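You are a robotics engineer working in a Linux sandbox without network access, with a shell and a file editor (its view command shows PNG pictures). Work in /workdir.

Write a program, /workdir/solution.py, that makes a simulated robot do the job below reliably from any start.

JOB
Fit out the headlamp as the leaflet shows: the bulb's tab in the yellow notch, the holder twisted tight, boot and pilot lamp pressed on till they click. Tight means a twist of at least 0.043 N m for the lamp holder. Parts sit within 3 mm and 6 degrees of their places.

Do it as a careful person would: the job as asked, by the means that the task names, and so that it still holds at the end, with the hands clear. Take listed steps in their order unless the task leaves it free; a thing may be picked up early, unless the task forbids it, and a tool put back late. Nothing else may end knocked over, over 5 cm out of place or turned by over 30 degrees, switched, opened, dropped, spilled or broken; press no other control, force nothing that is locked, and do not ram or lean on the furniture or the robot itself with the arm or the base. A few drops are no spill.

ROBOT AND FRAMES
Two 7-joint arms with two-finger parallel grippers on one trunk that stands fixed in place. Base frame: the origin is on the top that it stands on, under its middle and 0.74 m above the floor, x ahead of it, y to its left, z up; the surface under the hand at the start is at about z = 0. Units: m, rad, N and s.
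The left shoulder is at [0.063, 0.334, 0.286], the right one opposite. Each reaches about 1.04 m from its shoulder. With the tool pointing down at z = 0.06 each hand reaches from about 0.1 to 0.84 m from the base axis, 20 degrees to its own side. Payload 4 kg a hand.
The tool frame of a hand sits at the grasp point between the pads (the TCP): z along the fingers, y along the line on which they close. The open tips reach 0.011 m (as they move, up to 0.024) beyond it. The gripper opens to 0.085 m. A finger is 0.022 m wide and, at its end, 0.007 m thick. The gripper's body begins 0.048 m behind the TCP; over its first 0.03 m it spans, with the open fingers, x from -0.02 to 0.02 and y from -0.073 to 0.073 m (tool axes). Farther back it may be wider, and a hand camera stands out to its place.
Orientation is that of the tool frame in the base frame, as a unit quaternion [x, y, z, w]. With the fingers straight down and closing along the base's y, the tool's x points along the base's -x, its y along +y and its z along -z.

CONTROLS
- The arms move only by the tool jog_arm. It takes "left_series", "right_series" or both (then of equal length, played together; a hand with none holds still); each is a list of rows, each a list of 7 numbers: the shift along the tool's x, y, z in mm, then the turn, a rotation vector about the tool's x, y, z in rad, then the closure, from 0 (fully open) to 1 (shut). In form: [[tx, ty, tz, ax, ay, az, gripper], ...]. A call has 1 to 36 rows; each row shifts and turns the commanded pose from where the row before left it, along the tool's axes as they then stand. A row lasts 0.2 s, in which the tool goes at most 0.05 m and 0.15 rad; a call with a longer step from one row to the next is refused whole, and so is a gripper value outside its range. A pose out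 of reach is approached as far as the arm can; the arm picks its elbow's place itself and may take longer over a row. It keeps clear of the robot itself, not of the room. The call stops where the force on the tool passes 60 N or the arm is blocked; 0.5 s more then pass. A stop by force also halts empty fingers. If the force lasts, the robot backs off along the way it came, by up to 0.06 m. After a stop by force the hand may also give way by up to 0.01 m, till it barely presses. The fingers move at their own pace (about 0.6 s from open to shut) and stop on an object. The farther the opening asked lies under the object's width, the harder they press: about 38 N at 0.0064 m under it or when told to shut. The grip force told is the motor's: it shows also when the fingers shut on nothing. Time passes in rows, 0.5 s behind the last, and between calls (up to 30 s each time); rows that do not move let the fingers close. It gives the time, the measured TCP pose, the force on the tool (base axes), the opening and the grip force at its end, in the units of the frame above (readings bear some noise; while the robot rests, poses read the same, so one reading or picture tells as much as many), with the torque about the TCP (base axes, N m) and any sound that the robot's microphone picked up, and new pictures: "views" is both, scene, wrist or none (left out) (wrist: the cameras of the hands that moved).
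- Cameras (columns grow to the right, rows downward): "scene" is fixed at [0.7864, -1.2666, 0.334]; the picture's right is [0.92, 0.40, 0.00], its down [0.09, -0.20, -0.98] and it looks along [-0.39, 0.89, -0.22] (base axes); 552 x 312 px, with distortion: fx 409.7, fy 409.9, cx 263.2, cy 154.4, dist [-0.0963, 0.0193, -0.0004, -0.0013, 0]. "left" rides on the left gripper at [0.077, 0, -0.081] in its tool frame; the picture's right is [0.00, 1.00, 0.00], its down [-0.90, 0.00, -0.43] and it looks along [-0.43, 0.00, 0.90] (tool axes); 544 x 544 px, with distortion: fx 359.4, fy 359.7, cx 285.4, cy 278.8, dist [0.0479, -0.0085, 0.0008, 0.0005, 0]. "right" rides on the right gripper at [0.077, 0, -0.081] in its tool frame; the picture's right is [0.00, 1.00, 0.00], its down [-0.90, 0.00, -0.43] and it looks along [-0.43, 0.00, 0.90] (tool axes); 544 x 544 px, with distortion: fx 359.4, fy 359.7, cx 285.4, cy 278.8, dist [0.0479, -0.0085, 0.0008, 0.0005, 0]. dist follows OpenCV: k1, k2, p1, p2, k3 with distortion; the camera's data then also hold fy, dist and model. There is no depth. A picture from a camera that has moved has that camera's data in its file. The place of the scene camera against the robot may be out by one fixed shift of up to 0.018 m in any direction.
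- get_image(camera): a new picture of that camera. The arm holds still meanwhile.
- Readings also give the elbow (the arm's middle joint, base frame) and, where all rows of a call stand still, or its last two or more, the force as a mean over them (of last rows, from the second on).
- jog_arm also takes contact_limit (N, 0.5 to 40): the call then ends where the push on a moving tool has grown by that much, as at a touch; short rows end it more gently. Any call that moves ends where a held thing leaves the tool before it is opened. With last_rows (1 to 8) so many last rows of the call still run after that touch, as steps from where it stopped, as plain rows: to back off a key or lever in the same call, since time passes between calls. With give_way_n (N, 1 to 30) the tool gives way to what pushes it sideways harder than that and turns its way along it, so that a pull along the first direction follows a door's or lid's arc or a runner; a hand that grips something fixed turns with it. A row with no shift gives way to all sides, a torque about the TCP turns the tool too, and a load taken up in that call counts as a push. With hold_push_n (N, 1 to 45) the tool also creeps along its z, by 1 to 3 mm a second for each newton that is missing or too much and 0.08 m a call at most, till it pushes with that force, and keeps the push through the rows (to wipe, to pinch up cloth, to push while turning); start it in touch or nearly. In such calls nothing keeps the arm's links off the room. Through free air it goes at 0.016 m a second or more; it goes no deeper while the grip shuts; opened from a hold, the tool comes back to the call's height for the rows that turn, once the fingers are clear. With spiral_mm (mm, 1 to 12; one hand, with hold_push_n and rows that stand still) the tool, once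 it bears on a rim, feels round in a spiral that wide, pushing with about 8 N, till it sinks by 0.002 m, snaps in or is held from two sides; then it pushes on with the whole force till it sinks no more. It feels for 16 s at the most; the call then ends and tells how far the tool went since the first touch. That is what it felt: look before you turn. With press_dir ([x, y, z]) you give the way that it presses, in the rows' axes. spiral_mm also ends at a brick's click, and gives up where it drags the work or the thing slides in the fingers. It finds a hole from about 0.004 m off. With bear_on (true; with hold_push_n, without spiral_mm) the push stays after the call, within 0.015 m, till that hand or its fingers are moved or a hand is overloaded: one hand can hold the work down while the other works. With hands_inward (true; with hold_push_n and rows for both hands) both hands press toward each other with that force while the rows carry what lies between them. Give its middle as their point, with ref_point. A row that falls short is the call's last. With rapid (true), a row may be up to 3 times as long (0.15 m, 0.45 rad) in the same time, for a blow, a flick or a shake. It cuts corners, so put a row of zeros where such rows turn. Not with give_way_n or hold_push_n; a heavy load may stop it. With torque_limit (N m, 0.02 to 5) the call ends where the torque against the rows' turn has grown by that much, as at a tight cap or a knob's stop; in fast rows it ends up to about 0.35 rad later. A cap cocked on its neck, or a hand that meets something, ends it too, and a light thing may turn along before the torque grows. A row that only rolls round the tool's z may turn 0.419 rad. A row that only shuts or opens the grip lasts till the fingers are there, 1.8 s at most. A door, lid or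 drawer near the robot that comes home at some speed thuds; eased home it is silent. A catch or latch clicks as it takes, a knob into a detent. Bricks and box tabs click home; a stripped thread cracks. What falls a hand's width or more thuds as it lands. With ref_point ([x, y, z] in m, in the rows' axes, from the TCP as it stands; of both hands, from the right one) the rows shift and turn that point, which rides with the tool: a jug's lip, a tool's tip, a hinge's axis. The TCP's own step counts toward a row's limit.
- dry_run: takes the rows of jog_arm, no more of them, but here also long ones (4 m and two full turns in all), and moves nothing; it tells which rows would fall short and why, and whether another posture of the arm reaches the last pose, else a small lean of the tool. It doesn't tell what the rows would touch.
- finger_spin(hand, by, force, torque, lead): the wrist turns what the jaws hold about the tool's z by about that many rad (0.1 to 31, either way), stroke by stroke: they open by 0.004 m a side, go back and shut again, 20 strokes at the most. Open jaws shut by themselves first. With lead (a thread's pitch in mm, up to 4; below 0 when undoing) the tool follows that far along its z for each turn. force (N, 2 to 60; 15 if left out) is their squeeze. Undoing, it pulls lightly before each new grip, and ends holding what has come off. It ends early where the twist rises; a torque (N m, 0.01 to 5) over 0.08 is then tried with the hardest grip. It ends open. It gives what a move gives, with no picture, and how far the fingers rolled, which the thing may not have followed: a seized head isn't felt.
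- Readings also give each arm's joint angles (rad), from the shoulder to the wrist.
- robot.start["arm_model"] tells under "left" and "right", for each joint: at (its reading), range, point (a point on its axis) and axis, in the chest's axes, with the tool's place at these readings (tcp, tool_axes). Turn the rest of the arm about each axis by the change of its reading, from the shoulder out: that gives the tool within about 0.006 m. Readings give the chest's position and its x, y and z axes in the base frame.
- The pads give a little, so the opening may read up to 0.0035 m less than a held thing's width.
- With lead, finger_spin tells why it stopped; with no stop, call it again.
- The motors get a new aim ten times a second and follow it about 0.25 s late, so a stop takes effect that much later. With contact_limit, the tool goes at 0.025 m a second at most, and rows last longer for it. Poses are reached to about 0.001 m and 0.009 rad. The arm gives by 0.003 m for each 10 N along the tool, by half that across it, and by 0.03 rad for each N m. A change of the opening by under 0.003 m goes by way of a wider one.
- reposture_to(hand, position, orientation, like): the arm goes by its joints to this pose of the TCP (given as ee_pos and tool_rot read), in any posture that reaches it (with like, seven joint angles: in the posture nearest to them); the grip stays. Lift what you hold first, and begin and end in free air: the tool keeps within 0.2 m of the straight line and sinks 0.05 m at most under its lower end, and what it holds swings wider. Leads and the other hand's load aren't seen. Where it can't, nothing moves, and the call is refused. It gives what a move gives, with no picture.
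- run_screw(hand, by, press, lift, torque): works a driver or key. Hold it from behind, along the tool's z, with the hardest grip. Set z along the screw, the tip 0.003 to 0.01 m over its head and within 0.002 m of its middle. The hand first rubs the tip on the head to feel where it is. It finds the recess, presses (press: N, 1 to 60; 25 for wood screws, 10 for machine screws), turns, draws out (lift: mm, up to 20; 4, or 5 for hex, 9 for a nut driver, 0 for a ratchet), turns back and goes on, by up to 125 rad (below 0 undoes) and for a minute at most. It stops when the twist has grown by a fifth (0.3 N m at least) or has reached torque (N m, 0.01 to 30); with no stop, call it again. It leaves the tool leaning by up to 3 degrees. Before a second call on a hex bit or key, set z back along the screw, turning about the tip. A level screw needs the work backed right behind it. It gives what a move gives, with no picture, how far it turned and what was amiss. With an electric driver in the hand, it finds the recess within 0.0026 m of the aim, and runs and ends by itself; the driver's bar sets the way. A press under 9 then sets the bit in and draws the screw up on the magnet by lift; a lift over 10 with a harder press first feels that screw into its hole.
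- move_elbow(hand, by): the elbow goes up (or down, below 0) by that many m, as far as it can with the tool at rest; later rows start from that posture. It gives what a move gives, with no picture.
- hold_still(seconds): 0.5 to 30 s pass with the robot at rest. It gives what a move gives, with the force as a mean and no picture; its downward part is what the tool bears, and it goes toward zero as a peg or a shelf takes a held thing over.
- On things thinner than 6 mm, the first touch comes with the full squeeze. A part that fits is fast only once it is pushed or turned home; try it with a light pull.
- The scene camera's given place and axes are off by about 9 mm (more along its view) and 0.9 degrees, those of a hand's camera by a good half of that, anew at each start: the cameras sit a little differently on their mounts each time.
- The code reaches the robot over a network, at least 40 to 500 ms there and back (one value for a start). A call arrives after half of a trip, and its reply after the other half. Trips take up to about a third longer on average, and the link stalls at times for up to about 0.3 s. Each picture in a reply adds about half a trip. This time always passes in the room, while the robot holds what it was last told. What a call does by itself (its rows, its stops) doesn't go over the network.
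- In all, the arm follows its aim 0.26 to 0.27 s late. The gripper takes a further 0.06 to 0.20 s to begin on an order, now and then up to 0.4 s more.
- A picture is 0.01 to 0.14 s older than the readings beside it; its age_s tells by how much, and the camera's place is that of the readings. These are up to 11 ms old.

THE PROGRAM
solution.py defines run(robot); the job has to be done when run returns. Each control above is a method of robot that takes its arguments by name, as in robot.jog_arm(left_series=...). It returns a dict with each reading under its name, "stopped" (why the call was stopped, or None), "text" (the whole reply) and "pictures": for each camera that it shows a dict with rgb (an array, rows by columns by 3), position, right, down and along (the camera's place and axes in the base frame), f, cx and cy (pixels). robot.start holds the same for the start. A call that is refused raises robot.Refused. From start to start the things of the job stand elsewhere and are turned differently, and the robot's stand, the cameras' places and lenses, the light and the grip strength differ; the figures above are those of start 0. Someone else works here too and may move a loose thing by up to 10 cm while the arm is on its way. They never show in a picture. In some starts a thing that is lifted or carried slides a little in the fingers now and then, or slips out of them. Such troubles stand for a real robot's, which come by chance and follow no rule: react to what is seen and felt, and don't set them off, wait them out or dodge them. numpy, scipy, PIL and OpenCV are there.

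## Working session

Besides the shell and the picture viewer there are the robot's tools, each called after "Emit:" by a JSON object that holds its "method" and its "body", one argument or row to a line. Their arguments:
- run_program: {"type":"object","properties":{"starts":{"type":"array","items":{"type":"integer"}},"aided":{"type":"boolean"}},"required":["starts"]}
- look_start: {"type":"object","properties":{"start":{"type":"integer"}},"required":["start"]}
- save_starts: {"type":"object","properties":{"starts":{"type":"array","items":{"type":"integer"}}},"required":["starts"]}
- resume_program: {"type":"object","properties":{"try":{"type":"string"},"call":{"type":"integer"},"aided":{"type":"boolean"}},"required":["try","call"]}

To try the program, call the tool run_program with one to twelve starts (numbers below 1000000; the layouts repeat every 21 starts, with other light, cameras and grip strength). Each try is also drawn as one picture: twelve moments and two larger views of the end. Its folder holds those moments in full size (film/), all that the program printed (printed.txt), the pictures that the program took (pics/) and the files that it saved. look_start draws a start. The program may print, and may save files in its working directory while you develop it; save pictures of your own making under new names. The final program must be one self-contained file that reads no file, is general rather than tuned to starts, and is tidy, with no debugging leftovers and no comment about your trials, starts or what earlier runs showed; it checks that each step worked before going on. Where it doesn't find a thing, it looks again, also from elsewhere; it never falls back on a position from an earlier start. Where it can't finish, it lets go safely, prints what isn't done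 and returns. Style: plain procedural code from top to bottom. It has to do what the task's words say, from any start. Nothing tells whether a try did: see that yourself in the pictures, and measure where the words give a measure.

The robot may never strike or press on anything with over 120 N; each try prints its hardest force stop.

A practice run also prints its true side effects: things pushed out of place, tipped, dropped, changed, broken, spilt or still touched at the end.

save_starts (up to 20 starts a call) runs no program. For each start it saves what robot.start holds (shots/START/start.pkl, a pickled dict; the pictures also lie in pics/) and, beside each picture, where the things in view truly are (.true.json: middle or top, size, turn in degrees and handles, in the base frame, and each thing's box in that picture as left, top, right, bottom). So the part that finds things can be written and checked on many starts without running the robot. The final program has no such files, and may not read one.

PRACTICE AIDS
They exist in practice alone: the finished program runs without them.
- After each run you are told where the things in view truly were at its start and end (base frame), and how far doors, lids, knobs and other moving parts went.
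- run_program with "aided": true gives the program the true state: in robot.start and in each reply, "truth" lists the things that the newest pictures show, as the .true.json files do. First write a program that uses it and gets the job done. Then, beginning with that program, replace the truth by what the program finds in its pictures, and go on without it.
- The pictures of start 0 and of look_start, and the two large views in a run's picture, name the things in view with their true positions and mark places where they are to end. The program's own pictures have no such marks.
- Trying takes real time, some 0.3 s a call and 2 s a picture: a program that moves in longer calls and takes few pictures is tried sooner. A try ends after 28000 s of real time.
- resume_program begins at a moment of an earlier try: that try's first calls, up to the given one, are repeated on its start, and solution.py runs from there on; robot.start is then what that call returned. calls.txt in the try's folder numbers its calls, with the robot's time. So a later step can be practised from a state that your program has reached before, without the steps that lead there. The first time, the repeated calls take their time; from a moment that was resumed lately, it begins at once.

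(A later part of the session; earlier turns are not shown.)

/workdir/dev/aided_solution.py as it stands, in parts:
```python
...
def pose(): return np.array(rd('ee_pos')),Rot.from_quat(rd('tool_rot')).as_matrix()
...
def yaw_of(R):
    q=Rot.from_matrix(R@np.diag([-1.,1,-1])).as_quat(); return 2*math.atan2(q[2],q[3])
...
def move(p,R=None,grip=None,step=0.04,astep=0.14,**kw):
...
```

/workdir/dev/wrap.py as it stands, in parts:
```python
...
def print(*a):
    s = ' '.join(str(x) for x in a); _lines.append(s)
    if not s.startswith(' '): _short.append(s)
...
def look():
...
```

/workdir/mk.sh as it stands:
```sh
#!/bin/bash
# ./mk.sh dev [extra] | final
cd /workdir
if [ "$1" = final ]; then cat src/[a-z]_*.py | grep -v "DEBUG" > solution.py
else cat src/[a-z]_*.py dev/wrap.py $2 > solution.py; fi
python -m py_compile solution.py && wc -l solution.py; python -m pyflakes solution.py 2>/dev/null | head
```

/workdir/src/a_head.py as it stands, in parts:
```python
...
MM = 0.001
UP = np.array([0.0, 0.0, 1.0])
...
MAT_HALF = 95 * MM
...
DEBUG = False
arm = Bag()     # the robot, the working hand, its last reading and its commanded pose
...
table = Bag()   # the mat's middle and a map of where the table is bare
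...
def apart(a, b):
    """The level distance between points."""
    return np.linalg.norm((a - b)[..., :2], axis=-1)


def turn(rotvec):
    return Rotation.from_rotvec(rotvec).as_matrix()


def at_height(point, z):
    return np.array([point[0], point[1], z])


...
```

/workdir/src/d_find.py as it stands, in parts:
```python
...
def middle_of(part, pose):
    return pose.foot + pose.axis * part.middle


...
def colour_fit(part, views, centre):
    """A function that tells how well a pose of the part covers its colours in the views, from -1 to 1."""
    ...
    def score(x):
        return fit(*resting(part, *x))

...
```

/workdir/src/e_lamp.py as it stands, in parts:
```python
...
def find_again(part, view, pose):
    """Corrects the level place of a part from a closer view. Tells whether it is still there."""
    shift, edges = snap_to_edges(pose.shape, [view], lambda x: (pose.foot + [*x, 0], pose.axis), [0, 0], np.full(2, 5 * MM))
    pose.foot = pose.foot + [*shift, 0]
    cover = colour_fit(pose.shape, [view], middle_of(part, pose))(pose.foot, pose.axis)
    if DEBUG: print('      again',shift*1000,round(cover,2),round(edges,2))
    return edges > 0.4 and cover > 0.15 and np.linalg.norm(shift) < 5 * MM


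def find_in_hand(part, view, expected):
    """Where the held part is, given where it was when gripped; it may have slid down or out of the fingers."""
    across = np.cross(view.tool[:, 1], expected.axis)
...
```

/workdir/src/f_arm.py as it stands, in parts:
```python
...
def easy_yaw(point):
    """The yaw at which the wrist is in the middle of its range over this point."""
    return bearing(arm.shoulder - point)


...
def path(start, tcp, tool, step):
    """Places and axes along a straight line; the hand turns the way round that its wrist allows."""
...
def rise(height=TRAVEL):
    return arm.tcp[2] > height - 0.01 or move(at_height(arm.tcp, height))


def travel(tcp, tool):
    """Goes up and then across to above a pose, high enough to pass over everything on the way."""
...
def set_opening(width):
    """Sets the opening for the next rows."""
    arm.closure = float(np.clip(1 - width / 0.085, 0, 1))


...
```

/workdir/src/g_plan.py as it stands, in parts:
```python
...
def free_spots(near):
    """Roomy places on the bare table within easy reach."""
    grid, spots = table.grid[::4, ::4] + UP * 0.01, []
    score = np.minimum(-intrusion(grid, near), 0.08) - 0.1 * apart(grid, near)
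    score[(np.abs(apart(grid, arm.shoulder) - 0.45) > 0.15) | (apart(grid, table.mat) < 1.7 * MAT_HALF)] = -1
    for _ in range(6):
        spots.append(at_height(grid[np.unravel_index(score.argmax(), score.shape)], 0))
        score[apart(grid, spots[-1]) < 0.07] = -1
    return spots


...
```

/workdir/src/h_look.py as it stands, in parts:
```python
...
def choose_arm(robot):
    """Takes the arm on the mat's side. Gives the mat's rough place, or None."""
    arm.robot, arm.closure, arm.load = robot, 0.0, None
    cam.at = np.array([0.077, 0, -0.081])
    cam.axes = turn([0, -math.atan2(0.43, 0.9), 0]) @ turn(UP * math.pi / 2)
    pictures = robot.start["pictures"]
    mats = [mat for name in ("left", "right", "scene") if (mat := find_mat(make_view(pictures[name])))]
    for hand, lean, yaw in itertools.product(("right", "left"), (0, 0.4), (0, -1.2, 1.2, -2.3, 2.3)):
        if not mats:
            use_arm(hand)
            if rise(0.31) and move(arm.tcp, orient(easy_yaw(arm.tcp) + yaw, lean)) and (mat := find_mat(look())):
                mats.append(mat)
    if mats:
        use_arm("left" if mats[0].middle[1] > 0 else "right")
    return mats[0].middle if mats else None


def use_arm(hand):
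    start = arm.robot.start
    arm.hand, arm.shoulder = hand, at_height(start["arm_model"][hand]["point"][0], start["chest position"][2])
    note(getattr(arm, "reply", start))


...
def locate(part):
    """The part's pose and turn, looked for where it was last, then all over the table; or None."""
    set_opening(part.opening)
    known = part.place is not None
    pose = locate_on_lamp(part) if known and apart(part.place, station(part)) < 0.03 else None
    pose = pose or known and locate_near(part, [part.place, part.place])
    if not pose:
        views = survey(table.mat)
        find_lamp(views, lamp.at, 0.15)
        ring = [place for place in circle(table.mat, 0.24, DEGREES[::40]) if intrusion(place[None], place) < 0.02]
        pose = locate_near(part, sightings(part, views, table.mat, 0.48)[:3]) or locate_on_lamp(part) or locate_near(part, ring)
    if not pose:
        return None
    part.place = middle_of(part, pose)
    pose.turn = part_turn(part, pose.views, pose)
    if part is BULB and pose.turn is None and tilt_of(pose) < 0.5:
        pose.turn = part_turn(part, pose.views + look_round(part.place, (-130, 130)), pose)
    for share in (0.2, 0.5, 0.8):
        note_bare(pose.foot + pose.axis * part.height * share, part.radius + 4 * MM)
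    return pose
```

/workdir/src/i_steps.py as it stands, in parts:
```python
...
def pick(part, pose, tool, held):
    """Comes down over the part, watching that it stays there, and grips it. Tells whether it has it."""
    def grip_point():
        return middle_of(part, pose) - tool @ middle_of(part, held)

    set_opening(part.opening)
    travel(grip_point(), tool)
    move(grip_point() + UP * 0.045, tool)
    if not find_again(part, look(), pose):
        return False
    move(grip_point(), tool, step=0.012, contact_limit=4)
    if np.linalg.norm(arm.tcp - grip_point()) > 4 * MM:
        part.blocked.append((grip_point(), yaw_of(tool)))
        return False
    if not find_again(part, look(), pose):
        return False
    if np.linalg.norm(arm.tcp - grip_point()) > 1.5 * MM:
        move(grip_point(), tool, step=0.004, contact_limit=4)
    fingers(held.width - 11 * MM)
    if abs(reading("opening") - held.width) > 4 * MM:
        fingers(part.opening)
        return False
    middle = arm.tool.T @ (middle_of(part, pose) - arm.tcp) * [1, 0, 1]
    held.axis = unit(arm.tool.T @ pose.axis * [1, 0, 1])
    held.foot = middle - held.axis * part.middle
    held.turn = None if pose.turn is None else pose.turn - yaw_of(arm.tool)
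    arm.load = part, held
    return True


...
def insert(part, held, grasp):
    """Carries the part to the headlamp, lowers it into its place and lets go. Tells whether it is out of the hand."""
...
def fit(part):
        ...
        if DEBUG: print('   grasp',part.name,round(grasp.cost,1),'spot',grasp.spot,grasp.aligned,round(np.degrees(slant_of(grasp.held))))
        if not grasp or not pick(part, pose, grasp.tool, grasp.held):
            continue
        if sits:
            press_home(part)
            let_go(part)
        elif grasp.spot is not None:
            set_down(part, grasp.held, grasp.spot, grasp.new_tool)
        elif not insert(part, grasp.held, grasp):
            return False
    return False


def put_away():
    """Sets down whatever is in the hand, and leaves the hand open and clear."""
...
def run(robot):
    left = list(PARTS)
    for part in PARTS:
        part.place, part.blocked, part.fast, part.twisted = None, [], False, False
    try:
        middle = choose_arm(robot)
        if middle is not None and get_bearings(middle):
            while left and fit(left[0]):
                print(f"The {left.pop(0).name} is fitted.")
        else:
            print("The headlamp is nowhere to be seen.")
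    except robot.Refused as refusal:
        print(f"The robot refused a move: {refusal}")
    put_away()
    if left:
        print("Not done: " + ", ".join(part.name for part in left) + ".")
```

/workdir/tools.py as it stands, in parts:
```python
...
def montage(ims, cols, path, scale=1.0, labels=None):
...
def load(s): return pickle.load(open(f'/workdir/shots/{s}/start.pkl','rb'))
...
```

View /workdir/tmp/v.png

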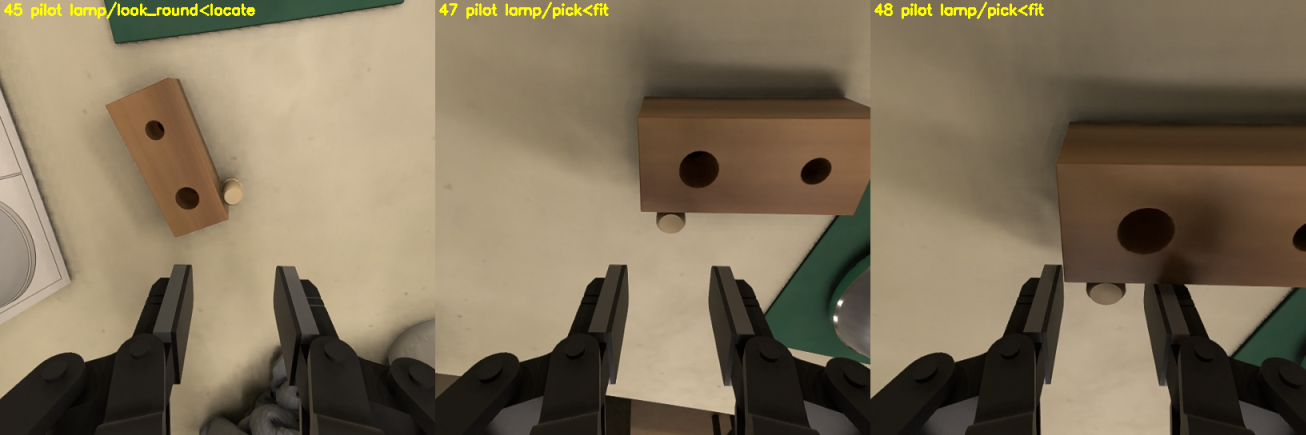

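```bash
cd /workdir; python - <<'E'
import re
def sub(f,a,b):
    s=open(f).read(); assert s.count(a)==1,(f,a,s.count(a)); open(f,'w').write(s.replace(a,b))
sub('src/e_lamp.py','''    pose.foot = pose.foot + [*shift, 0]
    cover = colour_fit(pose.shape, [view], middle_of(part, pose))(pose.foot, pose.axis)
    if DEBUG: print('      again',shift*1000,round(cover,2),round(edges,2))
    return edges > 0.4 and cover > 0.15 and np.linalg.norm(shift) < 5 * MM
''','''    foot = pose.foot + [*shift, 0]
    cover = colour_fit(pose.shape, [view], middle_of(part, pose))(foot, pose.axis)
    if DEBUG: print('      again',shift*1000,round(cover,2),round(edges,2))
    there = edges > 0.4 and cover > 0.15 and np.linalg.norm(shift) < 5 * MM
    if there:
        pose.foot = foot
    return there
''')
sub('src/i_steps.py','''    set_opening(part.opening)
    travel(grip_point(), tool)
    move(grip_point() + UP * 0.045, tool)
    if not find_again(part, look(), pose):
        return False
    move(grip_point(), tool, step=0.012, contact_limit=4)
    if np.linalg.norm(arm.tcp - grip_point()) > 4 * MM:
        part.blocked.append((grip_point(), yaw_of(tool)))
        return False
    if not find_again(part, look(), pose):
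        return False
    if np.linalg.norm''','''    confirmed = part.missed is not None and apart(part.missed, pose.foot) < 4 * MM
    set_opening(part.opening)
    above = travel(grip_point(), tool)
    for height, options in ((0.045, {}), (0, {"step": 0.012, "contact_limit": 4})):
        if above:
            move(grip_point() + UP * height, tool, **options)
        if np.linalg.norm(arm.tcp - grip_point() - UP * height) > 4 * MM:
            part.blocked.append((grip_point(), yaw_of(tool)))
            return False
        if not find_again(part, look(), pose) and not confirmed:
            part.missed = pose.foot
            return False
    if np.linalg.norm''')
sub('src/i_steps.py','''    arm.load = part, held
''','''    arm.load, part.blocked, part.missed = (part, held), [], None
''')
sub('src/i_steps.py','''    """Comes down over the part, watching that it stays there, and grips it. Tells whether it has it."""
''','''    """Comes down over the part, watching that it stays there, and grips it. Tells whether it has it.
    A part that was missed on the way down and then found in the same place is only hidden from close by."""
''')
sub('src/i_steps.py','''        elif not insert(part, grasp.held, grasp):
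            return False
''','''        elif not insert(part, grasp.held, grasp):
            put_away()
''')
sub('src/i_steps.py','''part.place, part.blocked, part.fast, part.twisted = None, [], False, False''','''part.place, part.missed, part.blocked, part.fast, part.twisted = None, None, [], False, False''')
sub('src/g_plan.py','''    score[(np.abs(apart(grid, arm.shoulder) - 0.45) > 0.15) | (apart(grid, table.mat) < 1.7 * MAT_HALF)] = -1
''','''    score[np.abs(apart(grid, arm.shoulder) - 0.45) > 0.15] = -1
    score[(apart(grid, table.mat) < 1.7 * MAT_HALF) | (apart(grid, near) < 0.06)] = -1
''')
sub('src/g_plan.py','"""Roomy places on the bare table within easy reach."""','"""Roomy places on the bare table within easy reach, other than this one."""')
sub('src/h_look.py','''    if mats:
        use_arm("left" if mats[0].middle[1] > 0 else "right")
    return mats[0].middle if mats else None
''','''    if not mats:
        return None
    idle, working = ("right", "left") if mats[0].middle[1] > 0 else ("left", "right")
    use_arm(idle)
    aside = at_height(arm.shoulder + [0.4, 0, 0], 0.36)
    if rise(0.36):
        move(aside, turn(UP * (easy_yaw(aside) - easy_yaw(arm.tcp))) @ arm.tool)
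    use_arm(working)
    return mats[0].middle
''')
sub('src/h_look.py','''"""Takes the arm on the mat's side. Gives the mat's rough place, or None."""''','''"""Takes the arm on the mat's side, and moves the other out of the way. Gives the mat's rough place, or None."""''')
E
./mk.sh dev; python - <<'E'
import sys; sys.path.insert(0,'/workdir')
from tools import *
montage([load(s)['pictures']['scene']['rgb'] for s in (0,2,3,5,9,14)],3,'/workdir/tmp/v.png',scale=0.8,labels=[0,2,3,5,9,14])
for s in (0,2,3,5): d=load(s); print(s,d['left_ee_pos'],d['right_ee_pos'])
E
```

```text
1452 solution.py
0 [0.4581, -0.0368, 0.3633] [0.4314, -0.6165, 0.2716]
2 [0.4151, 0.4339, 0.3385] [0.499, -0.3354, 0.2442]
3 [0.4589, -0.0293, 0.3636] [0.432, -0.6275, 0.2678]
5 [0.4596, -0.0192, 0.3635] [0.4017, -0.61, 0.3284]
```

View /workdir/tmp/v.png

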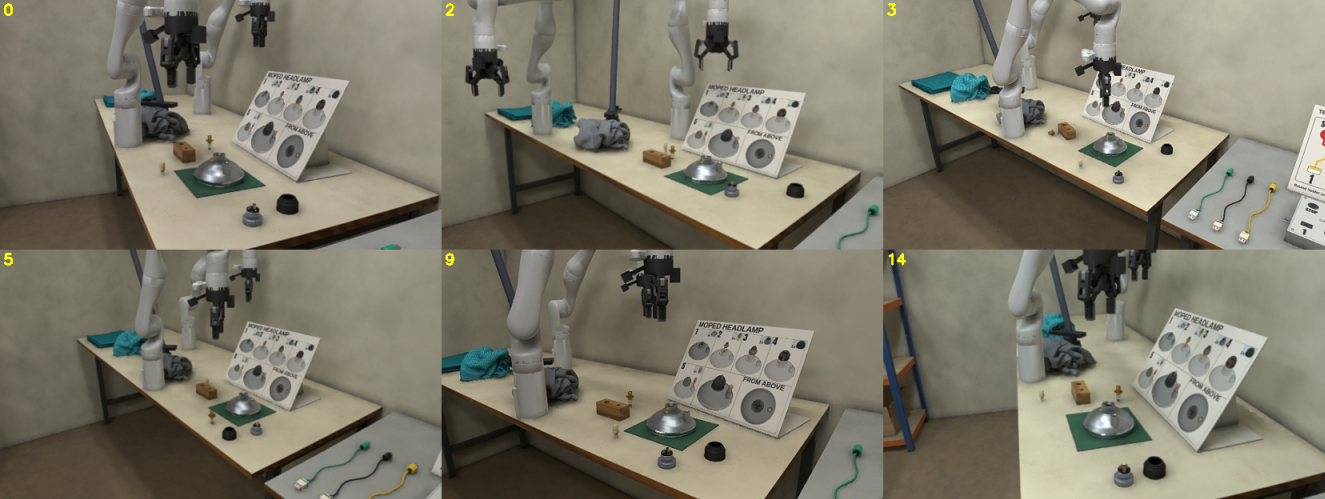

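Emit:
{"method": "run_program", "body": {
  "starts": [3,16,23,29,28,32],
  "aided": true
}}

```text
start 3: the program ran to its end; ended at 379 s after 229 calls; force stops 0; side effects: none; picture: runs/013_start3/film.png
truly, at the start (base frame, m): headlamp middle [0.471, -0.496, 0.036], turned -47.0 degrees; headlamp bulb middle [0.238, -0.35, 0.013], turned 122.0 degrees; lamp holder middle [0.474, -0.723, 0.02], turned -5.0 degrees; dust boot middle [0.695, -0.539, 0.015], turned -86.0 degrees; pilot lamp middle [0.346, -0.631, 0.019], turned -24.0 degrees; leaflet middle [0.578, -0.246, 0.133], turned -49.0 degrees; lamp block middle [0.295, -0.351, 0.02], turned -66.0 degrees
truly, at the end (base frame, m): headlamp middle [0.472, -0.496, 0.036], turned -47.0 degrees; lamp holder middle [0.472, -0.496, 0.079], turned -47.0 degrees; dust boot middle [0.472, -0.496, 0.07], turned -106.0 degrees; pilot lamp middle [0.506, -0.533, 0.064], turned 6.0 degrees; leaflet middle [0.578, -0.246, 0.133], turned -49.0 degrees; lamp block middle [0.295, -0.351, 0.02], turned -66.0 degrees
t2 STOP stopped in row 7 (left hand): the arm was blocked (hand on something outside); t
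t34 bulb at [ 260. -338.    5.] tilt 77 q2.0
grasp cost 9.4 lean -30->-31 [ 346. -222.    0.]
grasp cost 9.4 lean -30->-31 [ 334. -198.    0.]
pick failed
t68 bulb at [ 261. -338.    5.] tilt 76 q2.0
grasp cost 9.4 lean -30->-30 [ 346. -222.    0.]
grasp cost 9.4 lean -30->-30 [ 346. -222.    0.]
t108 STOP stopped in row 9 (right hand): the force on the tool changed by as much as was a
t117 bulb at [ 339. -187.    5.] tilt 76 q2.2
grasp cost 6.6 lean -36->40 lamp
grasp cost 6.6 lean -36->40 lamp
t174 bulb lamp [ 472. -495.   36.] tilt 1 q1.9
t207 bulb lamp [ 471. -495.   32.] tilt 1 q2.1
The bulb is fitted.
t215 lamp h at [ 474. -723.   -1.] tilt 0 q2.3
pick failed
t232 lamp h at [ 429. -687.   -0.] tilt 0 q2.1
t263 lamp h lamp [ 472. -495.   62.] tilt 1 q2.2
t293 lamp h lamp [ 472. -495.   59.] tilt 0 q2.2
The lamp holder is fitted.
t302 dust b at [ 695. -538.   -1.] tilt 0 q2.0
t337 dust b lamp [ 472. -495.   55.] tilt 1 q1.9
The dust boot is fitted.
t346 pilot  at [ 346. -630.    0.] tilt 0 q2.5
t377 pilot  lamp [ 506. -533.   46.] tilt 0 q2.4
The pilot lamp is fitted. 
t 379.4 cpu 76 pics 86

start 16: the program ran to its end; ended at 254 s after 173 calls; force stops 0; side effects: none; picture: runs/013_start16/film.png
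truly, at the start (base frame, m): headlamp middle [0.474, -0.502, 0.036], turned -45.0 degrees; headlamp bulb middle [0.623, -0.477, 0.026], turned 162.0 degrees; lamp holder middle [0.417, -0.683, 0.02], turned 172.0 degrees; dust boot middle [0.607, -0.703, 0.015], turned -117.0 degrees; pilot lamp middle [0.351, -0.342, 0.019], turned 90.0 degrees; lamp block middle [0.397, -0.334, 0.02], turned -30.0 degrees; leaflet middle [0.621, -0.26, 0.133], turned -48.0 degrees
truly, at the end (base frame, m): headlamp middle [0.474, -0.502, 0.036], turned -46.0 degrees; lamp holder middle [0.474, -0.502, 0.079], turned -48.0 degrees; dust boot middle [0.474, -0.502, 0.07], turned -96.0 degrees; pilot lamp middle [0.508, -0.538, 0.064], turned 25.0 degrees; lamp block middle [0.397, -0.333, 0.02], turned -31.0 degrees; leaflet middle [0.621, -0.26, 0.133], turned -48.0 degrees
t2 STOP stopped in row 8 (left hand): the arm was blocked (forearm on something outside)
t30 bulb at [ 622. -478.   -1.] tilt 0 q1.6
t66 bulb lamp [ 474. -502.   31.] tilt 0 q2.2
t99 bulb lamp [ 474. -502.   31.] tilt 0 q2.2
The bulb is fitted.
t107 lamp h at [ 417. -683.   -1.] tilt 0 q2.3
t134 lamp h lamp [ 474. -502.   60.] tilt 0 q2.3
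t163 lamp h lamp [ 474. -502.   58.] tilt 0 q2.3
The lamp holder is fitted.
t170 dust b at [ 607. -703.   -2.] tilt 0 q2.1
t202 dust b lamp [ 474. -502.   54.] tilt 1 q2.0
The dust boot is fitted.
t209 pilot  at [ 351. -342.   -2.] tilt 0 q2.1
pick failed
t223 pilot  at [ 351. -342.   -2.] tilt 0 q2.0
t252 pilot  lamp [ 509. -538.   43.] tilt 0 q2.5
The pilot lamp is fitted. 
t 254.1 cpu 50 pics 64

start 23: the program ran to its end; ended at 291 s after 177 calls; force stops 0; side effects: none; picture: runs/013_start23/film.png
truly, at the start (base frame, m): headlamp middle [0.568, 0.4, 0.036], turned 48.0 degrees; headlamp bulb middle [0.394, 0.296, 0.026], turned -90.0 degrees; lamp holder middle [0.693, 0.463, 0.02], turned 16.0 degrees; dust boot middle [0.683, 0.645, 0.015], turned 101.0 degrees; pilot lamp middle [0.302, 0.269, 0.019], turned 175.0 degrees; leaflet middle [0.351, 0.547, 0.133], turned 45.0 degrees; lamp block middle [0.452, 0.241, 0.02], turned 45.0 degrees
truly, at the end (base frame, m): headlamp middle [0.568, 0.4, 0.036], turned 48.0 degrees; lamp holder middle [0.568, 0.4, 0.079], turned 51.0 degrees; dust boot middle [0.568, 0.4, 0.07], turned 81.0 degrees; pilot lamp middle [0.602, 0.437, 0.064], turned -130.0 degrees; lamp block middle [0.452, 0.241, 0.02], turned 45.0 degrees; leaflet middle [0.337, 0.507, 0.133], turned 41.0 degrees
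t32 bulb at [396. 296.  -2.] tilt 0 q1.9
t132 bulb lamp [569. 401.  33.] tilt 1 q1.6
The bulb is fitted.
t139 lamp h at [693. 463.  -2.] tilt 0 q2.0
t170 lamp h lamp [568. 401.  60.] tilt 1 q2.0
t203 lamp h lamp [568. 401.  57.] tilt 1 q2.0
The lamp holder is fitted.
t211 dust b at [683. 645.  -1.] tilt 0 q2.0
t247 dust b lamp [568. 401.  53.] tilt 1 q1.9
The dust boot is fitted.
t254 pilot  at [302. 269.  -1.] tilt 0 q2.6
t288 pilot  lamp [603. 438.  44.] tilt 0 q2.3
The pilot lamp is fitted. 
t 291.0 cpu 51 pics 68

start 29: the program ran to its end; ended at 519 s after 256 calls; force stops 0; side effects: none; picture: runs/013_start29/film.png
truly, at the start (base frame, m): headlamp middle [0.476, -0.504, 0.036], turned -42.0 degrees; headlamp bulb middle [0.253, -0.354, 0.033], turned 61.0 degrees; lamp holder middle [0.315, -0.509, 0.02], turned -130.0 degrees; dust boot middle [0.566, -0.683, 0.015], turned -11.0 degrees; pilot lamp middle [0.377, -0.282, 0.019], turned 39.0 degrees; leaflet middle [0.665, -0.304, 0.133], turned -61.0 degrees; lamp block middle [0.241, -0.414, 0.02], turned -73.0 degrees
truly, at the end (base frame, m): headlamp middle [0.477, -0.504, 0.036], turned -42.0 degrees; lamp holder middle [0.477, -0.504, 0.079], turned -43.0 degrees; dust boot middle [0.477, -0.504, 0.07], turned -1.0 degrees; pilot lamp middle [0.514, -0.538, 0.064], turned -33.0 degrees; leaflet middle [0.665, -0.304, 0.133], turned -61.0 degrees; lamp block middle [0.24, -0.416, 0.02], turned -72.0 degrees
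t4 STOP stopped in row 10 (left hand): the arm was blocked (hand on something outside); 
t39 bulb at [ 251. -353.    2.] tilt 0 q2.0
grasp cost 1.2 lean -36->-36 lamp
pick failed
t60 bulb at [ 250. -353.    1.] tilt 0 q2.2
grasp cost 2.1 lean -30->-30 lamp
t106 bulb lamp [ 476. -505.   34.] tilt 1 q1.8
The bulb is fitted.
t114 lamp h at [ 315. -509.   -3.] tilt 0 q2.3
pick failed
t137 lamp h at [ 256. -553.   -2.] tilt 0 q2.3
t151 SLIP
t173 lamp h at [ 337. -528.   22.] tilt 111 q2.3
grasp cost 9.5 lean 0->-21 [ 334. -186.    0.]
grasp cost 9.5 lean 0->-21 [ 334. -186.    0.]
t218 STOP stopped in row 9 (right hand): the force on the tool changed by as much as was a
t228 lamp h at [ 310. -201.   23.] tilt 110 q2.3
grasp cost 6.4 lean -36->49 [ 478. -330.    0.]
grasp cost 6.4 lean -36->49 [ 478. -318.    0.]
t267 SLIP
t306 lamp h at [300. -56.  -1.] tilt 0 q1.7
t350 lamp h lamp [ 477. -504.   60.] tilt 1 q2.3
t389 lamp h lamp [ 477. -504.   57.] tilt 0 q2.3
The lamp holder is fitted.
t399 dust b at [ 566. -683.   -2.] tilt 0 q2.0
t436 dust b lamp [ 477. -503.   53.] tilt 1 q2.0
The dust boot is fitted.
t444 pilot  at [ 378. -282.   -1.] tilt 0 q2.6
pick failed
t458 pilot  at [ 378. -281.   -2.] tilt 0 q2.6
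pick failed
t473 pilot  at [ 378. -281.   -1.] tilt 0 q2.6
t516 pilot  lamp [ 514. -538.   43.] tilt 1 q2.3
The pilot lamp is fitted. 
t 519.0 cpu 95 pics 94

start 28: the program ran to its end; ended at 234 s after 134 calls; force stops 0; side effects: none; picture: runs/013_start28/film.png
truly, at the start (base frame, m): headlamp middle [0.474, -0.502, 0.036], turned -45.0 degrees; headlamp bulb middle [0.2, -0.454, 0.026], turned -135.0 degrees; lamp holder middle [0.652, -0.558, 0.02], turned 72.0 degrees; dust boot middle [0.715, -0.609, 0.015], turned -58.0 degrees; pilot lamp middle [0.332, -0.314, 0.019], turned -148.0 degrees; lamp block middle [0.311, -0.382, 0.02], turned -45.0 degrees
truly, at the end (base frame, m): headlamp middle [0.474, -0.501, 0.036], turned -45.0 degrees; lamp holder middle [0.474, -0.501, 0.079], turned -45.0 degrees; dust boot middle [0.474, -0.501, 0.07], turned -107.0 degrees; pilot lamp middle [0.509, -0.537, 0.064], turned -157.0 degrees; lamp block middle [0.311, -0.382, 0.02], turned -45.0 degrees; leaflet middle [0.667, -0.297, 0.133], turned -46.0 degrees
t2 STOP stopped in row 5 (left hand): the arm was blocked; the commanded pose is now the
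t34 bulb at [ 201. -455.   -1.] tilt 0 q2.5
t70 bulb lamp [ 473. -502.   32.] tilt 0 q2.1
The bulb is fitted.
t77 lamp h at [ 650. -558.   -1.] tilt 0 q1.8
t114 lamp h lamp [ 473. -502.   61.] tilt 1 q2.3
t148 lamp h lamp [ 473. -502.   59.] tilt 0 q2.3
The lamp holder is fitted.
t156 dust b at [ 715. -609.   -2.] tilt 0 q2.0
t190 dust b lamp [ 474. -501.   54.] tilt 1 q2.0
The dust boot is fitted.
t198 pilot  at [ 331. -315.   -1.] tilt 0 q2.4
t232 pilot  lamp [ 509. -537.   44.] tilt 1 q2.2
The pilot lamp is fitted. 
t 234.0 cpu 41 pics 49

start 32: the program ran to its end; ended at 253 s after 135 calls; force stops 0; side effects: none; picture: runs/013_start32/film.png
truly, at the start (base frame, m): headlamp middle [0.474, -0.497, 0.036], turned -50.0 degrees; headlamp bulb middle [0.346, -0.613, 0.026], turned 64.0 degrees; lamp holder middle [0.587, -0.624, 0.02], turned 22.0 degrees; dust boot middle [0.7, -0.602, 0.015], turned 167.0 degrees; pilot lamp middle [0.261, -0.312, 0.019], turned 152.0 degrees; lamp block middle [0.311, -0.382, 0.02], turned -45.0 degrees; leaflet middle [0.581, -0.223, 0.133], turned -49.0 degrees
truly, at the end (base frame, m): headlamp middle [0.474, -0.497, 0.036], turned -50.0 degrees; lamp holder middle [0.474, -0.497, 0.079], turned -50.0 degrees; dust boot middle [0.474, -0.497, 0.07], turned 147.0 degrees; pilot lamp middle [0.506, -0.535, 0.064], turned 162.0 degrees; lamp block middle [0.311, -0.382, 0.02], turned -45.0 degrees; leaflet middle [0.581, -0.223, 0.133], turned -49.0 degrees
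t2 STOP stopped in row 9 (left hand): the arm was blocked; the commanded pose is now the
t38 bulb at [ 345. -613.   -1.] tilt 0 q2.2
t77 bulb lamp [ 474. -497.   31.] tilt 0 q2.0
The bulb is fitted.
t85 lamp h at [ 587. -624.   -1.] tilt 0 q2.0
t120 lamp h lamp [ 474. -496.   62.] tilt 1 q2.3
t158 lamp h lamp [ 474. -496.   58.] tilt 0 q2.2
The lamp holder is fitted.
t166 dust b at [ 700. -601.   -0.] tilt 0 q1.9
t203 dust b lamp [ 474. -497.   53.] tilt 1 q2.0
The dust boot is fitted.
t211 pilot  at [ 261. -312.   -1.] tilt 0 q2.6
t250 pilot  lamp [ 506. -536.   43.] tilt 1 q2.3
The pilot lamp is fitted. 
t 253.1 cpu 46 pics 50
```

```bash
cd /workdir; for s in 3 16 28 29 32 23; do head -2 runs/013_start$s/trace.txt | cut -c1-330; done; ls runs/013_start3 runs/013_start3/film; grep -n "" runs/013_start23/trace.txt | sed -n 20,140p | grep -v "hyp\|sighting\|rim\|socket\|^[0-9]*:       " | cut -c1-200
```

```text
  2.0 choose_arm 9  [434.3 126.7 363.7] yaw 20 lean -1 F [0.7, -0.7, -0.4] Mz 0.02 op 0.0855 j [0.5, 0.3, -0.0, 1.3, 0.0, 1.5, 2.3] ['the left forearm leant on something, up to 24 N', 'stops so far: 1', 'stopped in row 7 (left hand): the arm was blocked (hand on something outside); the commanded pose is now the m']
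t2 STOP stopped in row 7 (left hand): the arm was blocked (hand on something outside); t
  2.3 choose_arm 10  [434.2 123.7 359.2] yaw 21 lean -4 F [-4.0, -8.1, 0.9] Mz -0.02 op 0.0852 j [0.8, 0.3, 0.3, 1.4, 0.0, 1.5, 2.3] ['the left forearm leant on something, up to 23 N', 'stops so far: 1', 'stopped in row 8 (left hand): the arm was blocked (forearm on something outside); the commanded pose is now th']
t2 STOP stopped in row 8 (left hand): the arm was blocked (forearm on something outside)
  1.7 choose_arm 9  [449.6 107.8 361.2] yaw 13 lean 0 F [-0.3, -0.4, 0.2] Mz 0.03 op 0.0854 j [0.5, 0.3, 0.0, 1.3, -0.0, 1.5, 2.4] ['the left forearm leant on something, up to 37 N', 'hardest press of base, trunk or arm so far: 35 N', 'stops so far: 1', 'stopped in row 5 (left hand): the arm was blocked; the commanded pose is no
t2 STOP stopped in row 5 (left hand): the arm was blocked; the commanded pose is now the
  1.3 rise<choose_arm 2  [453.  -84.4 360.4] yaw 0 lean -0 F [-0.2, 0.5, -0.5] Mz 0.02 op 0.0852 j [0.9, 0.7, 0.2, 0.7, -0.1, 1.7, 2.4] 
  4.0 choose_arm 11  [429.4 131.5 361.9] yaw 28 lean -2 F [0.5, -0.9, -0.8] Mz -0.01 op 0.0852 j [0.7, 0.2, 0.3, 1.4, -0.0, 1.5, 2.2] ['the left forearm leant on something, up to 30 N', 'stops so far: 1', 'stopped in row 10 (left hand): the arm was blocked (hand on something outside); the commanded pose is now the ']
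  2.5 choose_arm 10  [431.2 128.4 361.6] yaw 24 lean -1 F [-1.1, -0.9, -0.2] Mz 0.0 op 0.0851 j [0.6, 0.3, 0.1, 1.4, 0.0, 1.5, 2.2] ['the left forearm leant on something, up to 23 N', 'stops so far: 1', 'stopped in row 9 (left hand): the arm was blocked; the commanded pose is now the measured one']
t2 STOP stopped in row 9 (left hand): the arm was blocked; the commanded pose is now the
  1.4 rise<choose_arm 3  [ 498.9 -335.8  358.6] yaw 0 lean -0 F [0.7, 0.8, 0.2] Mz 0.0 op 0.0855 j [-0.7, 0.7, -1.5, 1.3, 0.7, 1.7, 2.5] 
  2.2 choose_arm 1  [ 459.2 -330.6  360.7] yaw 0 lean -0 F [0.1, -0.6, -0.6] Mz -0.01 op 0.0855 j [-0.8, 0.7, -1.6, 1.4, 0.7, 1.7, 2.5] 
runs/013_start3:
calls.txt
film
film.png
log.pkl
pics
printed.txt
solution.py
trace.txt

runs/013_start3/film:
00_0s.png
01_27s.png
02_57s.png
03_73s.png
04_96s.png
05_127s.png
06_156s.png
07_193s.png
08_228s.png
09_269s.png
10_337s.png
11_379s.png
33:  28.9 travel<look_round<locate_near 10  [392.7 292.1 160.3] yaw -237 lean -0 F [0.4, 0.4, 0.2] Mz 0.01 op 0.0415 j [-0.1, 0.3, -0.2, 2.1, 0.1, 0.8, 0.8] 
34:  look 6 bulb/look_round<locate_near TRUE [0.394, 0.296, 0.026] yaw -90.0 tilt 0 foot 0.0
35:  32.4 travel<look_round<locate_near 13  [393.  292.5 160. ] yaw -136 lean 0 F [0.3, -1.1, 0.2] Mz 0.01 op 0.0415 j [0.2, 0.3, 0.1, 2.1, -0.0, 0.8, -0.8] 
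36:  look 7 bulb/look_round<locate_near TRUE [0.394, 0.296, 0.026] yaw -90.0 tilt 0 foot 0.0
43:      fit bulb [395.91 296.44  -1.74] [ 0. -0.  1.] 1.9
44:      tab [ 1.99 -2.  ]
45:t32 bulb at [396. 296.  -2.] tilt 0 q1.9
46:      home? bulb [-172.15 -103.86  -34.74] 0.0 False -137
47: grasp cost 0.1 lean 0->0 lamp
48:   grasp bulb 0.1 spot None True 0
49:  38.3 travel<pick<fit 15  [396.  296.4 159.9] yaw -250 lean -0 F [0.5, -1.0, -0.1] Mz -0.01 op 0.0415 j [-0.1, 0.3, -0.3, 2.1, 0.1, 0.8, 1.0] 
50:  39.4 pick<fit 2  [395.6 296.8 106. ] yaw -250 lean -0 F [0.4, 0.5, -0.2] Mz -0.01 op 0.0415 j [-0.1, 0.4, -0.3, 2.1, 0.2, 0.6, 0.9] 
51:  look 8 bulb/pick<fit TRUE [0.394, 0.296, 0.026] yaw -90.0 tilt 0 foot 0.0
52:      again [-0.43 -0.57] 1.0 0.69
53:  42.2 pick<fit 4 {'contact_limit': 4} [394.8 295.2  61.2] yaw -250 lean -0 F [0.1, 1.1, 0.0] Mz 0.03 op 0.0415 j [-0.1, 0.5, -0.2, 2.2, 0.2, 0.5, 0.9] 
54:  look 9 bulb/pick<fit TRUE [0.394, 0.296, 0.026] yaw -90.0 tilt 0 foot 0.0
55:      again [0.09 0.63] 1.17 0.82
56:  43.6 pick<fit 1 {'contact_limit': 4} [395.6 296.5  61.5] yaw -250 lean -0 F [0.2, 0.6, -0.1] Mz -0.02 op 0.0415 j [-0.1, 0.5, -0.2, 2.2, 0.2, 0.5, 0.9] 
57:  44.9 fingers<pick<fit 1  [395.5 296.5  61.4] yaw -250 lean -0 F [0.5, 0.0, 0.2] Mz -0.01 op 0.0147 j [-0.1, 0.5, -0.2, 2.2, 0.2, 0.5, 0.9] 
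58:  46.1 rise<travel<insert 3  [395.5 297.4 158.6] yaw -250 lean 0 F [-0.2, 0.3, 0.2] Mz 0.02 op 0.0147 j [-0.2, 0.3, -0.3, 2.1, 0.1, 0.8, 1.0] 
59:  50.4 travel<insert<fit 18  [568.2 399.4 159.9] yaw -113 lean -0 F [0.1, -0.2, -0.7] Mz 0.02 op 0.0147 j [0.1, 0.6, 0.3, 1.5, -0.2, 1.1, -0.8] 
60:  look 10 bulb/see_lamp<insert TRUE [0.57, 0.398, 0.125] yaw 55.0 tilt 1 foot 0.099
63:   lamp True [568.2 401.    0. ] 47.8
64:  look 11 bulb/check_hold<insert TRUE [0.57, 0.398, 0.125] yaw 55.0 tilt 1 foot 0.099
71:   held [ 0.2 -0.2 62.6] slant -0.0 turn 77.0
72:  53.0 line_up<insert<fit 1  [568.6 399.  136.7] yaw -119 lean 0 F [0.3, 1.3, -0.3] Mz 0.01 op 0.0147 j [0.0, 0.6, 0.3, 1.5, -0.2, 1.0, -0.8] 
73:  look 12 bulb/check_hold<line_up TRUE [0.57, 0.398, 0.101] yaw 50.0 tilt 1 foot 0.075
80:   held [ 0.7 -0.2 62.3] slant 0.3 turn 77.5
83:   lamp True [568.9 401.1   0. ] 47.6
84:  55.0 line_up<insert<fit 1  [569.1 400.7 136.5] yaw -119 lean -0 F [-0.3, 1.7, -0.1] Mz -0.04 op 0.0147 j [0.0, 0.7, 0.3, 1.5, -0.2, 1.0, -0.8] 
85:  look 13 bulb/check_hold<line_up TRUE [0.57, 0.399, 0.101] yaw 49.0 tilt 0 foot 0.075
92:   held [ 1.  -0.2 62.3] slant 0.7 turn 76.9
95:   lamp True [568.5 401.3   0. ] 47.7
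96:  58.3 insert<fit 3 {'contact_limit': 6} [567.6 401.2 106.8] yaw -118 lean -1 F [0.5, 0.7, 0.0] Mz -0.04 op 0.0147 j [0.0, 0.7, 0.3, 1.6, -0.2, 0.9, -0.7] 
97:  look 14 bulb/check_hold<insert TRUE [0.569, 0.4, 0.072] yaw 50.0 tilt 1 foot 0.045
104:   held [ 1.1 -0.3 62.2] slant 0.9 turn 77.4
105:  60.0 insert<fit 1 {'contact_limit': 4} [568.7 400.2 103.5] yaw -119 lean -1 F [-0.3, -0.6, -0.3] Mz 0.0 op 0.0147 j [0.0, 0.7, 0.3, 1.6, -0.2, 0.9, -0.7] 
106:  62.5 push<insert<fit 9 {'hold_push_n': 4} [568.9 400.8  94.4] yaw -119 lean -1 F [-2.0, -0.5, 4.7] Mz 0.0 op 0.0147 j [0.0, 0.7, 0.3, 1.6, -0.2, 0.9, -0.7] 
107:  64.2 fingers<let_go<insert 1  [568.7 400.7  94.3] yaw -119 lean -1 F [0.0, 0.0, -0.5] Mz 0.0 op 0.0425 j [0.0, 0.7, 0.3, 1.6, -0.2, 0.9, -0.7] 
108:  65.3 rise<let_go<insert 2  [567.6 402.2 157.7] yaw -119 lean -1 F [-0.5, 0.2, -0.2] Mz -0.03 op 0.0425 j [0.0, 0.6, 0.3, 1.5, -0.2, 1.1, -0.7] 
109:  66.2 travel<look_round<locate_on_lamp 1  [568.8 401.  158.7] yaw -122 lean 0 F [0.9, -0.1, -0.6] Mz 0.01 op 0.0425 j [0.0, 0.6, 0.3, 1.5, -0.2, 1.0, -0.7] 
110:  look 15 bulb/look_round<locate_on_lamp TRUE [0.57, 0.399, 0.059] yaw 49.0 tilt 0 foot 0.033
111:  69.8 travel<look_round<locate_on_lamp 13  [568.9 400.2 158.7] yaw -222 lean 0 F [0.9, 0.0, -0.1] Mz 0.01 op 0.0425 j [-0.2, 0.6, -0.2, 1.5, 0.1, 1.0, 0.8] 
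112:  look 16 bulb/look_round<locate_on_lamp TRUE [0.57, 0.399, 0.059] yaw 49.0 tilt 0 foot 0.033
115:   lamp True [568.3 400.9   0. ] 45.2
116:      on lamp 0 [ 0.31 -0.39  0.47] [-0.5  -0.73] 0.84 0.44
117:      on lamp 4 [0.08 0.58 4.53] [0.03 0.83] 0.58 0.42
118:      on lamp 8 [0.04 0.48 6.34] [ 0.34 -0.44] 0.45 0.41
119:      on lamp 14 [-0.19 -0.05 14.18] [0.04 0.01] -0.19 0.35
120:  73.2 travel<look_round<locate_on_lamp 7  [567.9 401.2 159.3] yaw -172 lean 0 F [0.2, -0.2, 0.5] Mz -0.02 op 0.0425 j [-0.1, 0.6, 0.1, 1.5, -0.0, 1.0, 0.0] 
121:  look 17 bulb/look_round<locate_on_lamp TRUE [0.57, 0.399, 0.059] yaw 49.0 tilt 0 foot 0.033
122:  77.0 travel<look_round<locate_on_lamp 14  [568.  401.3 160.3] yaw 78 lean -0 F [-0.2, -0.3, -0.8] Mz 0.01 op 0.0425 j [-0.4, 0.7, -0.4, 1.5, 0.3, 1.1, 1.7] 
123:  look 18 bulb/look_round<locate_on_lamp TRUE [0.57, 0.399, 0.059] yaw 49.0 tilt 0 foot 0.033
124:  83.5 travel<look_round<locate_on_lamp 28  [568.4 400.6 160.1] yaw -62 lean 0 F [-0.6, 0.5, 1.2] Mz 0.01 op 0.0425 j [0.2, 0.6, 0.6, 1.5, -0.4, 1.1, -1.6] 
125:  look 19 bulb/look_round<locate_on_lamp TRUE [0.57, 0.399, 0.059] yaw 49.0 tilt 0 foot 0.033
128:   lamp True [568.3 400.6   0. ] 47.2
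129:      on lamp 0 [-0.35  0.08 -0.53] [-1.45  0.09] 0.96 0.48
130:      on lamp 4 [ 0.09 -0.19  3.63] [-0.04 -0.12] 0.81 0.45
131:      on lamp 8 [-0.02  0.31  5.66] [0.2  0.12] 0.65 0.35
132:      on lamp 14 [ 0.15 -0.05 14.21] [-0.06  0.08] -0.05 0.37
133:  87.4 travel<look_round<locate_near 8  [568.6 401.5 161.2] yaw -122 lean 0 F [-1.2, -0.1, 0.3] Mz 0.0 op 0.0425 j [0.0, 0.6, 0.3, 1.5, -0.2, 1.0, -0.7] 
134:  look 20 bulb/look_round<locate_near TRUE [0.57, 0.399, 0.059] yaw 49.0 tilt 0 foot 0.033
135:  90.9 travel<look_round<locate_near 13  [568.2 401.2 160.4] yaw -222 lean 0 F [-0.8, -0.2, -0.5] Mz -0.03 op 0.0425 j [-0.2, 0.6, -0.2, 1.5, 0.1, 1.0, 0.8] 
136:  look 21 bulb/look_round<locate_near TRUE [0.57, 0.399, 0.059] yaw 49.0 tilt 0 foot 0.033
137:  92.4 travel<look_round<locate_near 1  [568.1 401.2 160.3] yaw -222 lean 0 F [0.3, -0.9, 0.4] Mz -0.03 op 0.0425 j [-0.2, 0.6, -0.2, 1.5, 0.1, 1.0, 0.8] 
138:  look 22 bulb/look_round<locate_near TRUE [0.57, 0.399, 0.059] yaw 49.0 tilt 0 foot 0.033
139:  96.0 travel<look_round<locate_near 13  [568.3 401.4 160. ] yaw -122 lean 0 F [0.0, 0.3, 0.1] Mz -0.03 op 0.0425 j [0.0, 0.6, 0.3, 1.5, -0.2, 1.0, -0.7] 
140:  look 23 bulb/look_round<locate_near TRUE [0.57, 0.399, 0.059] yaw 49.0 tilt 0 foot 0.033
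```

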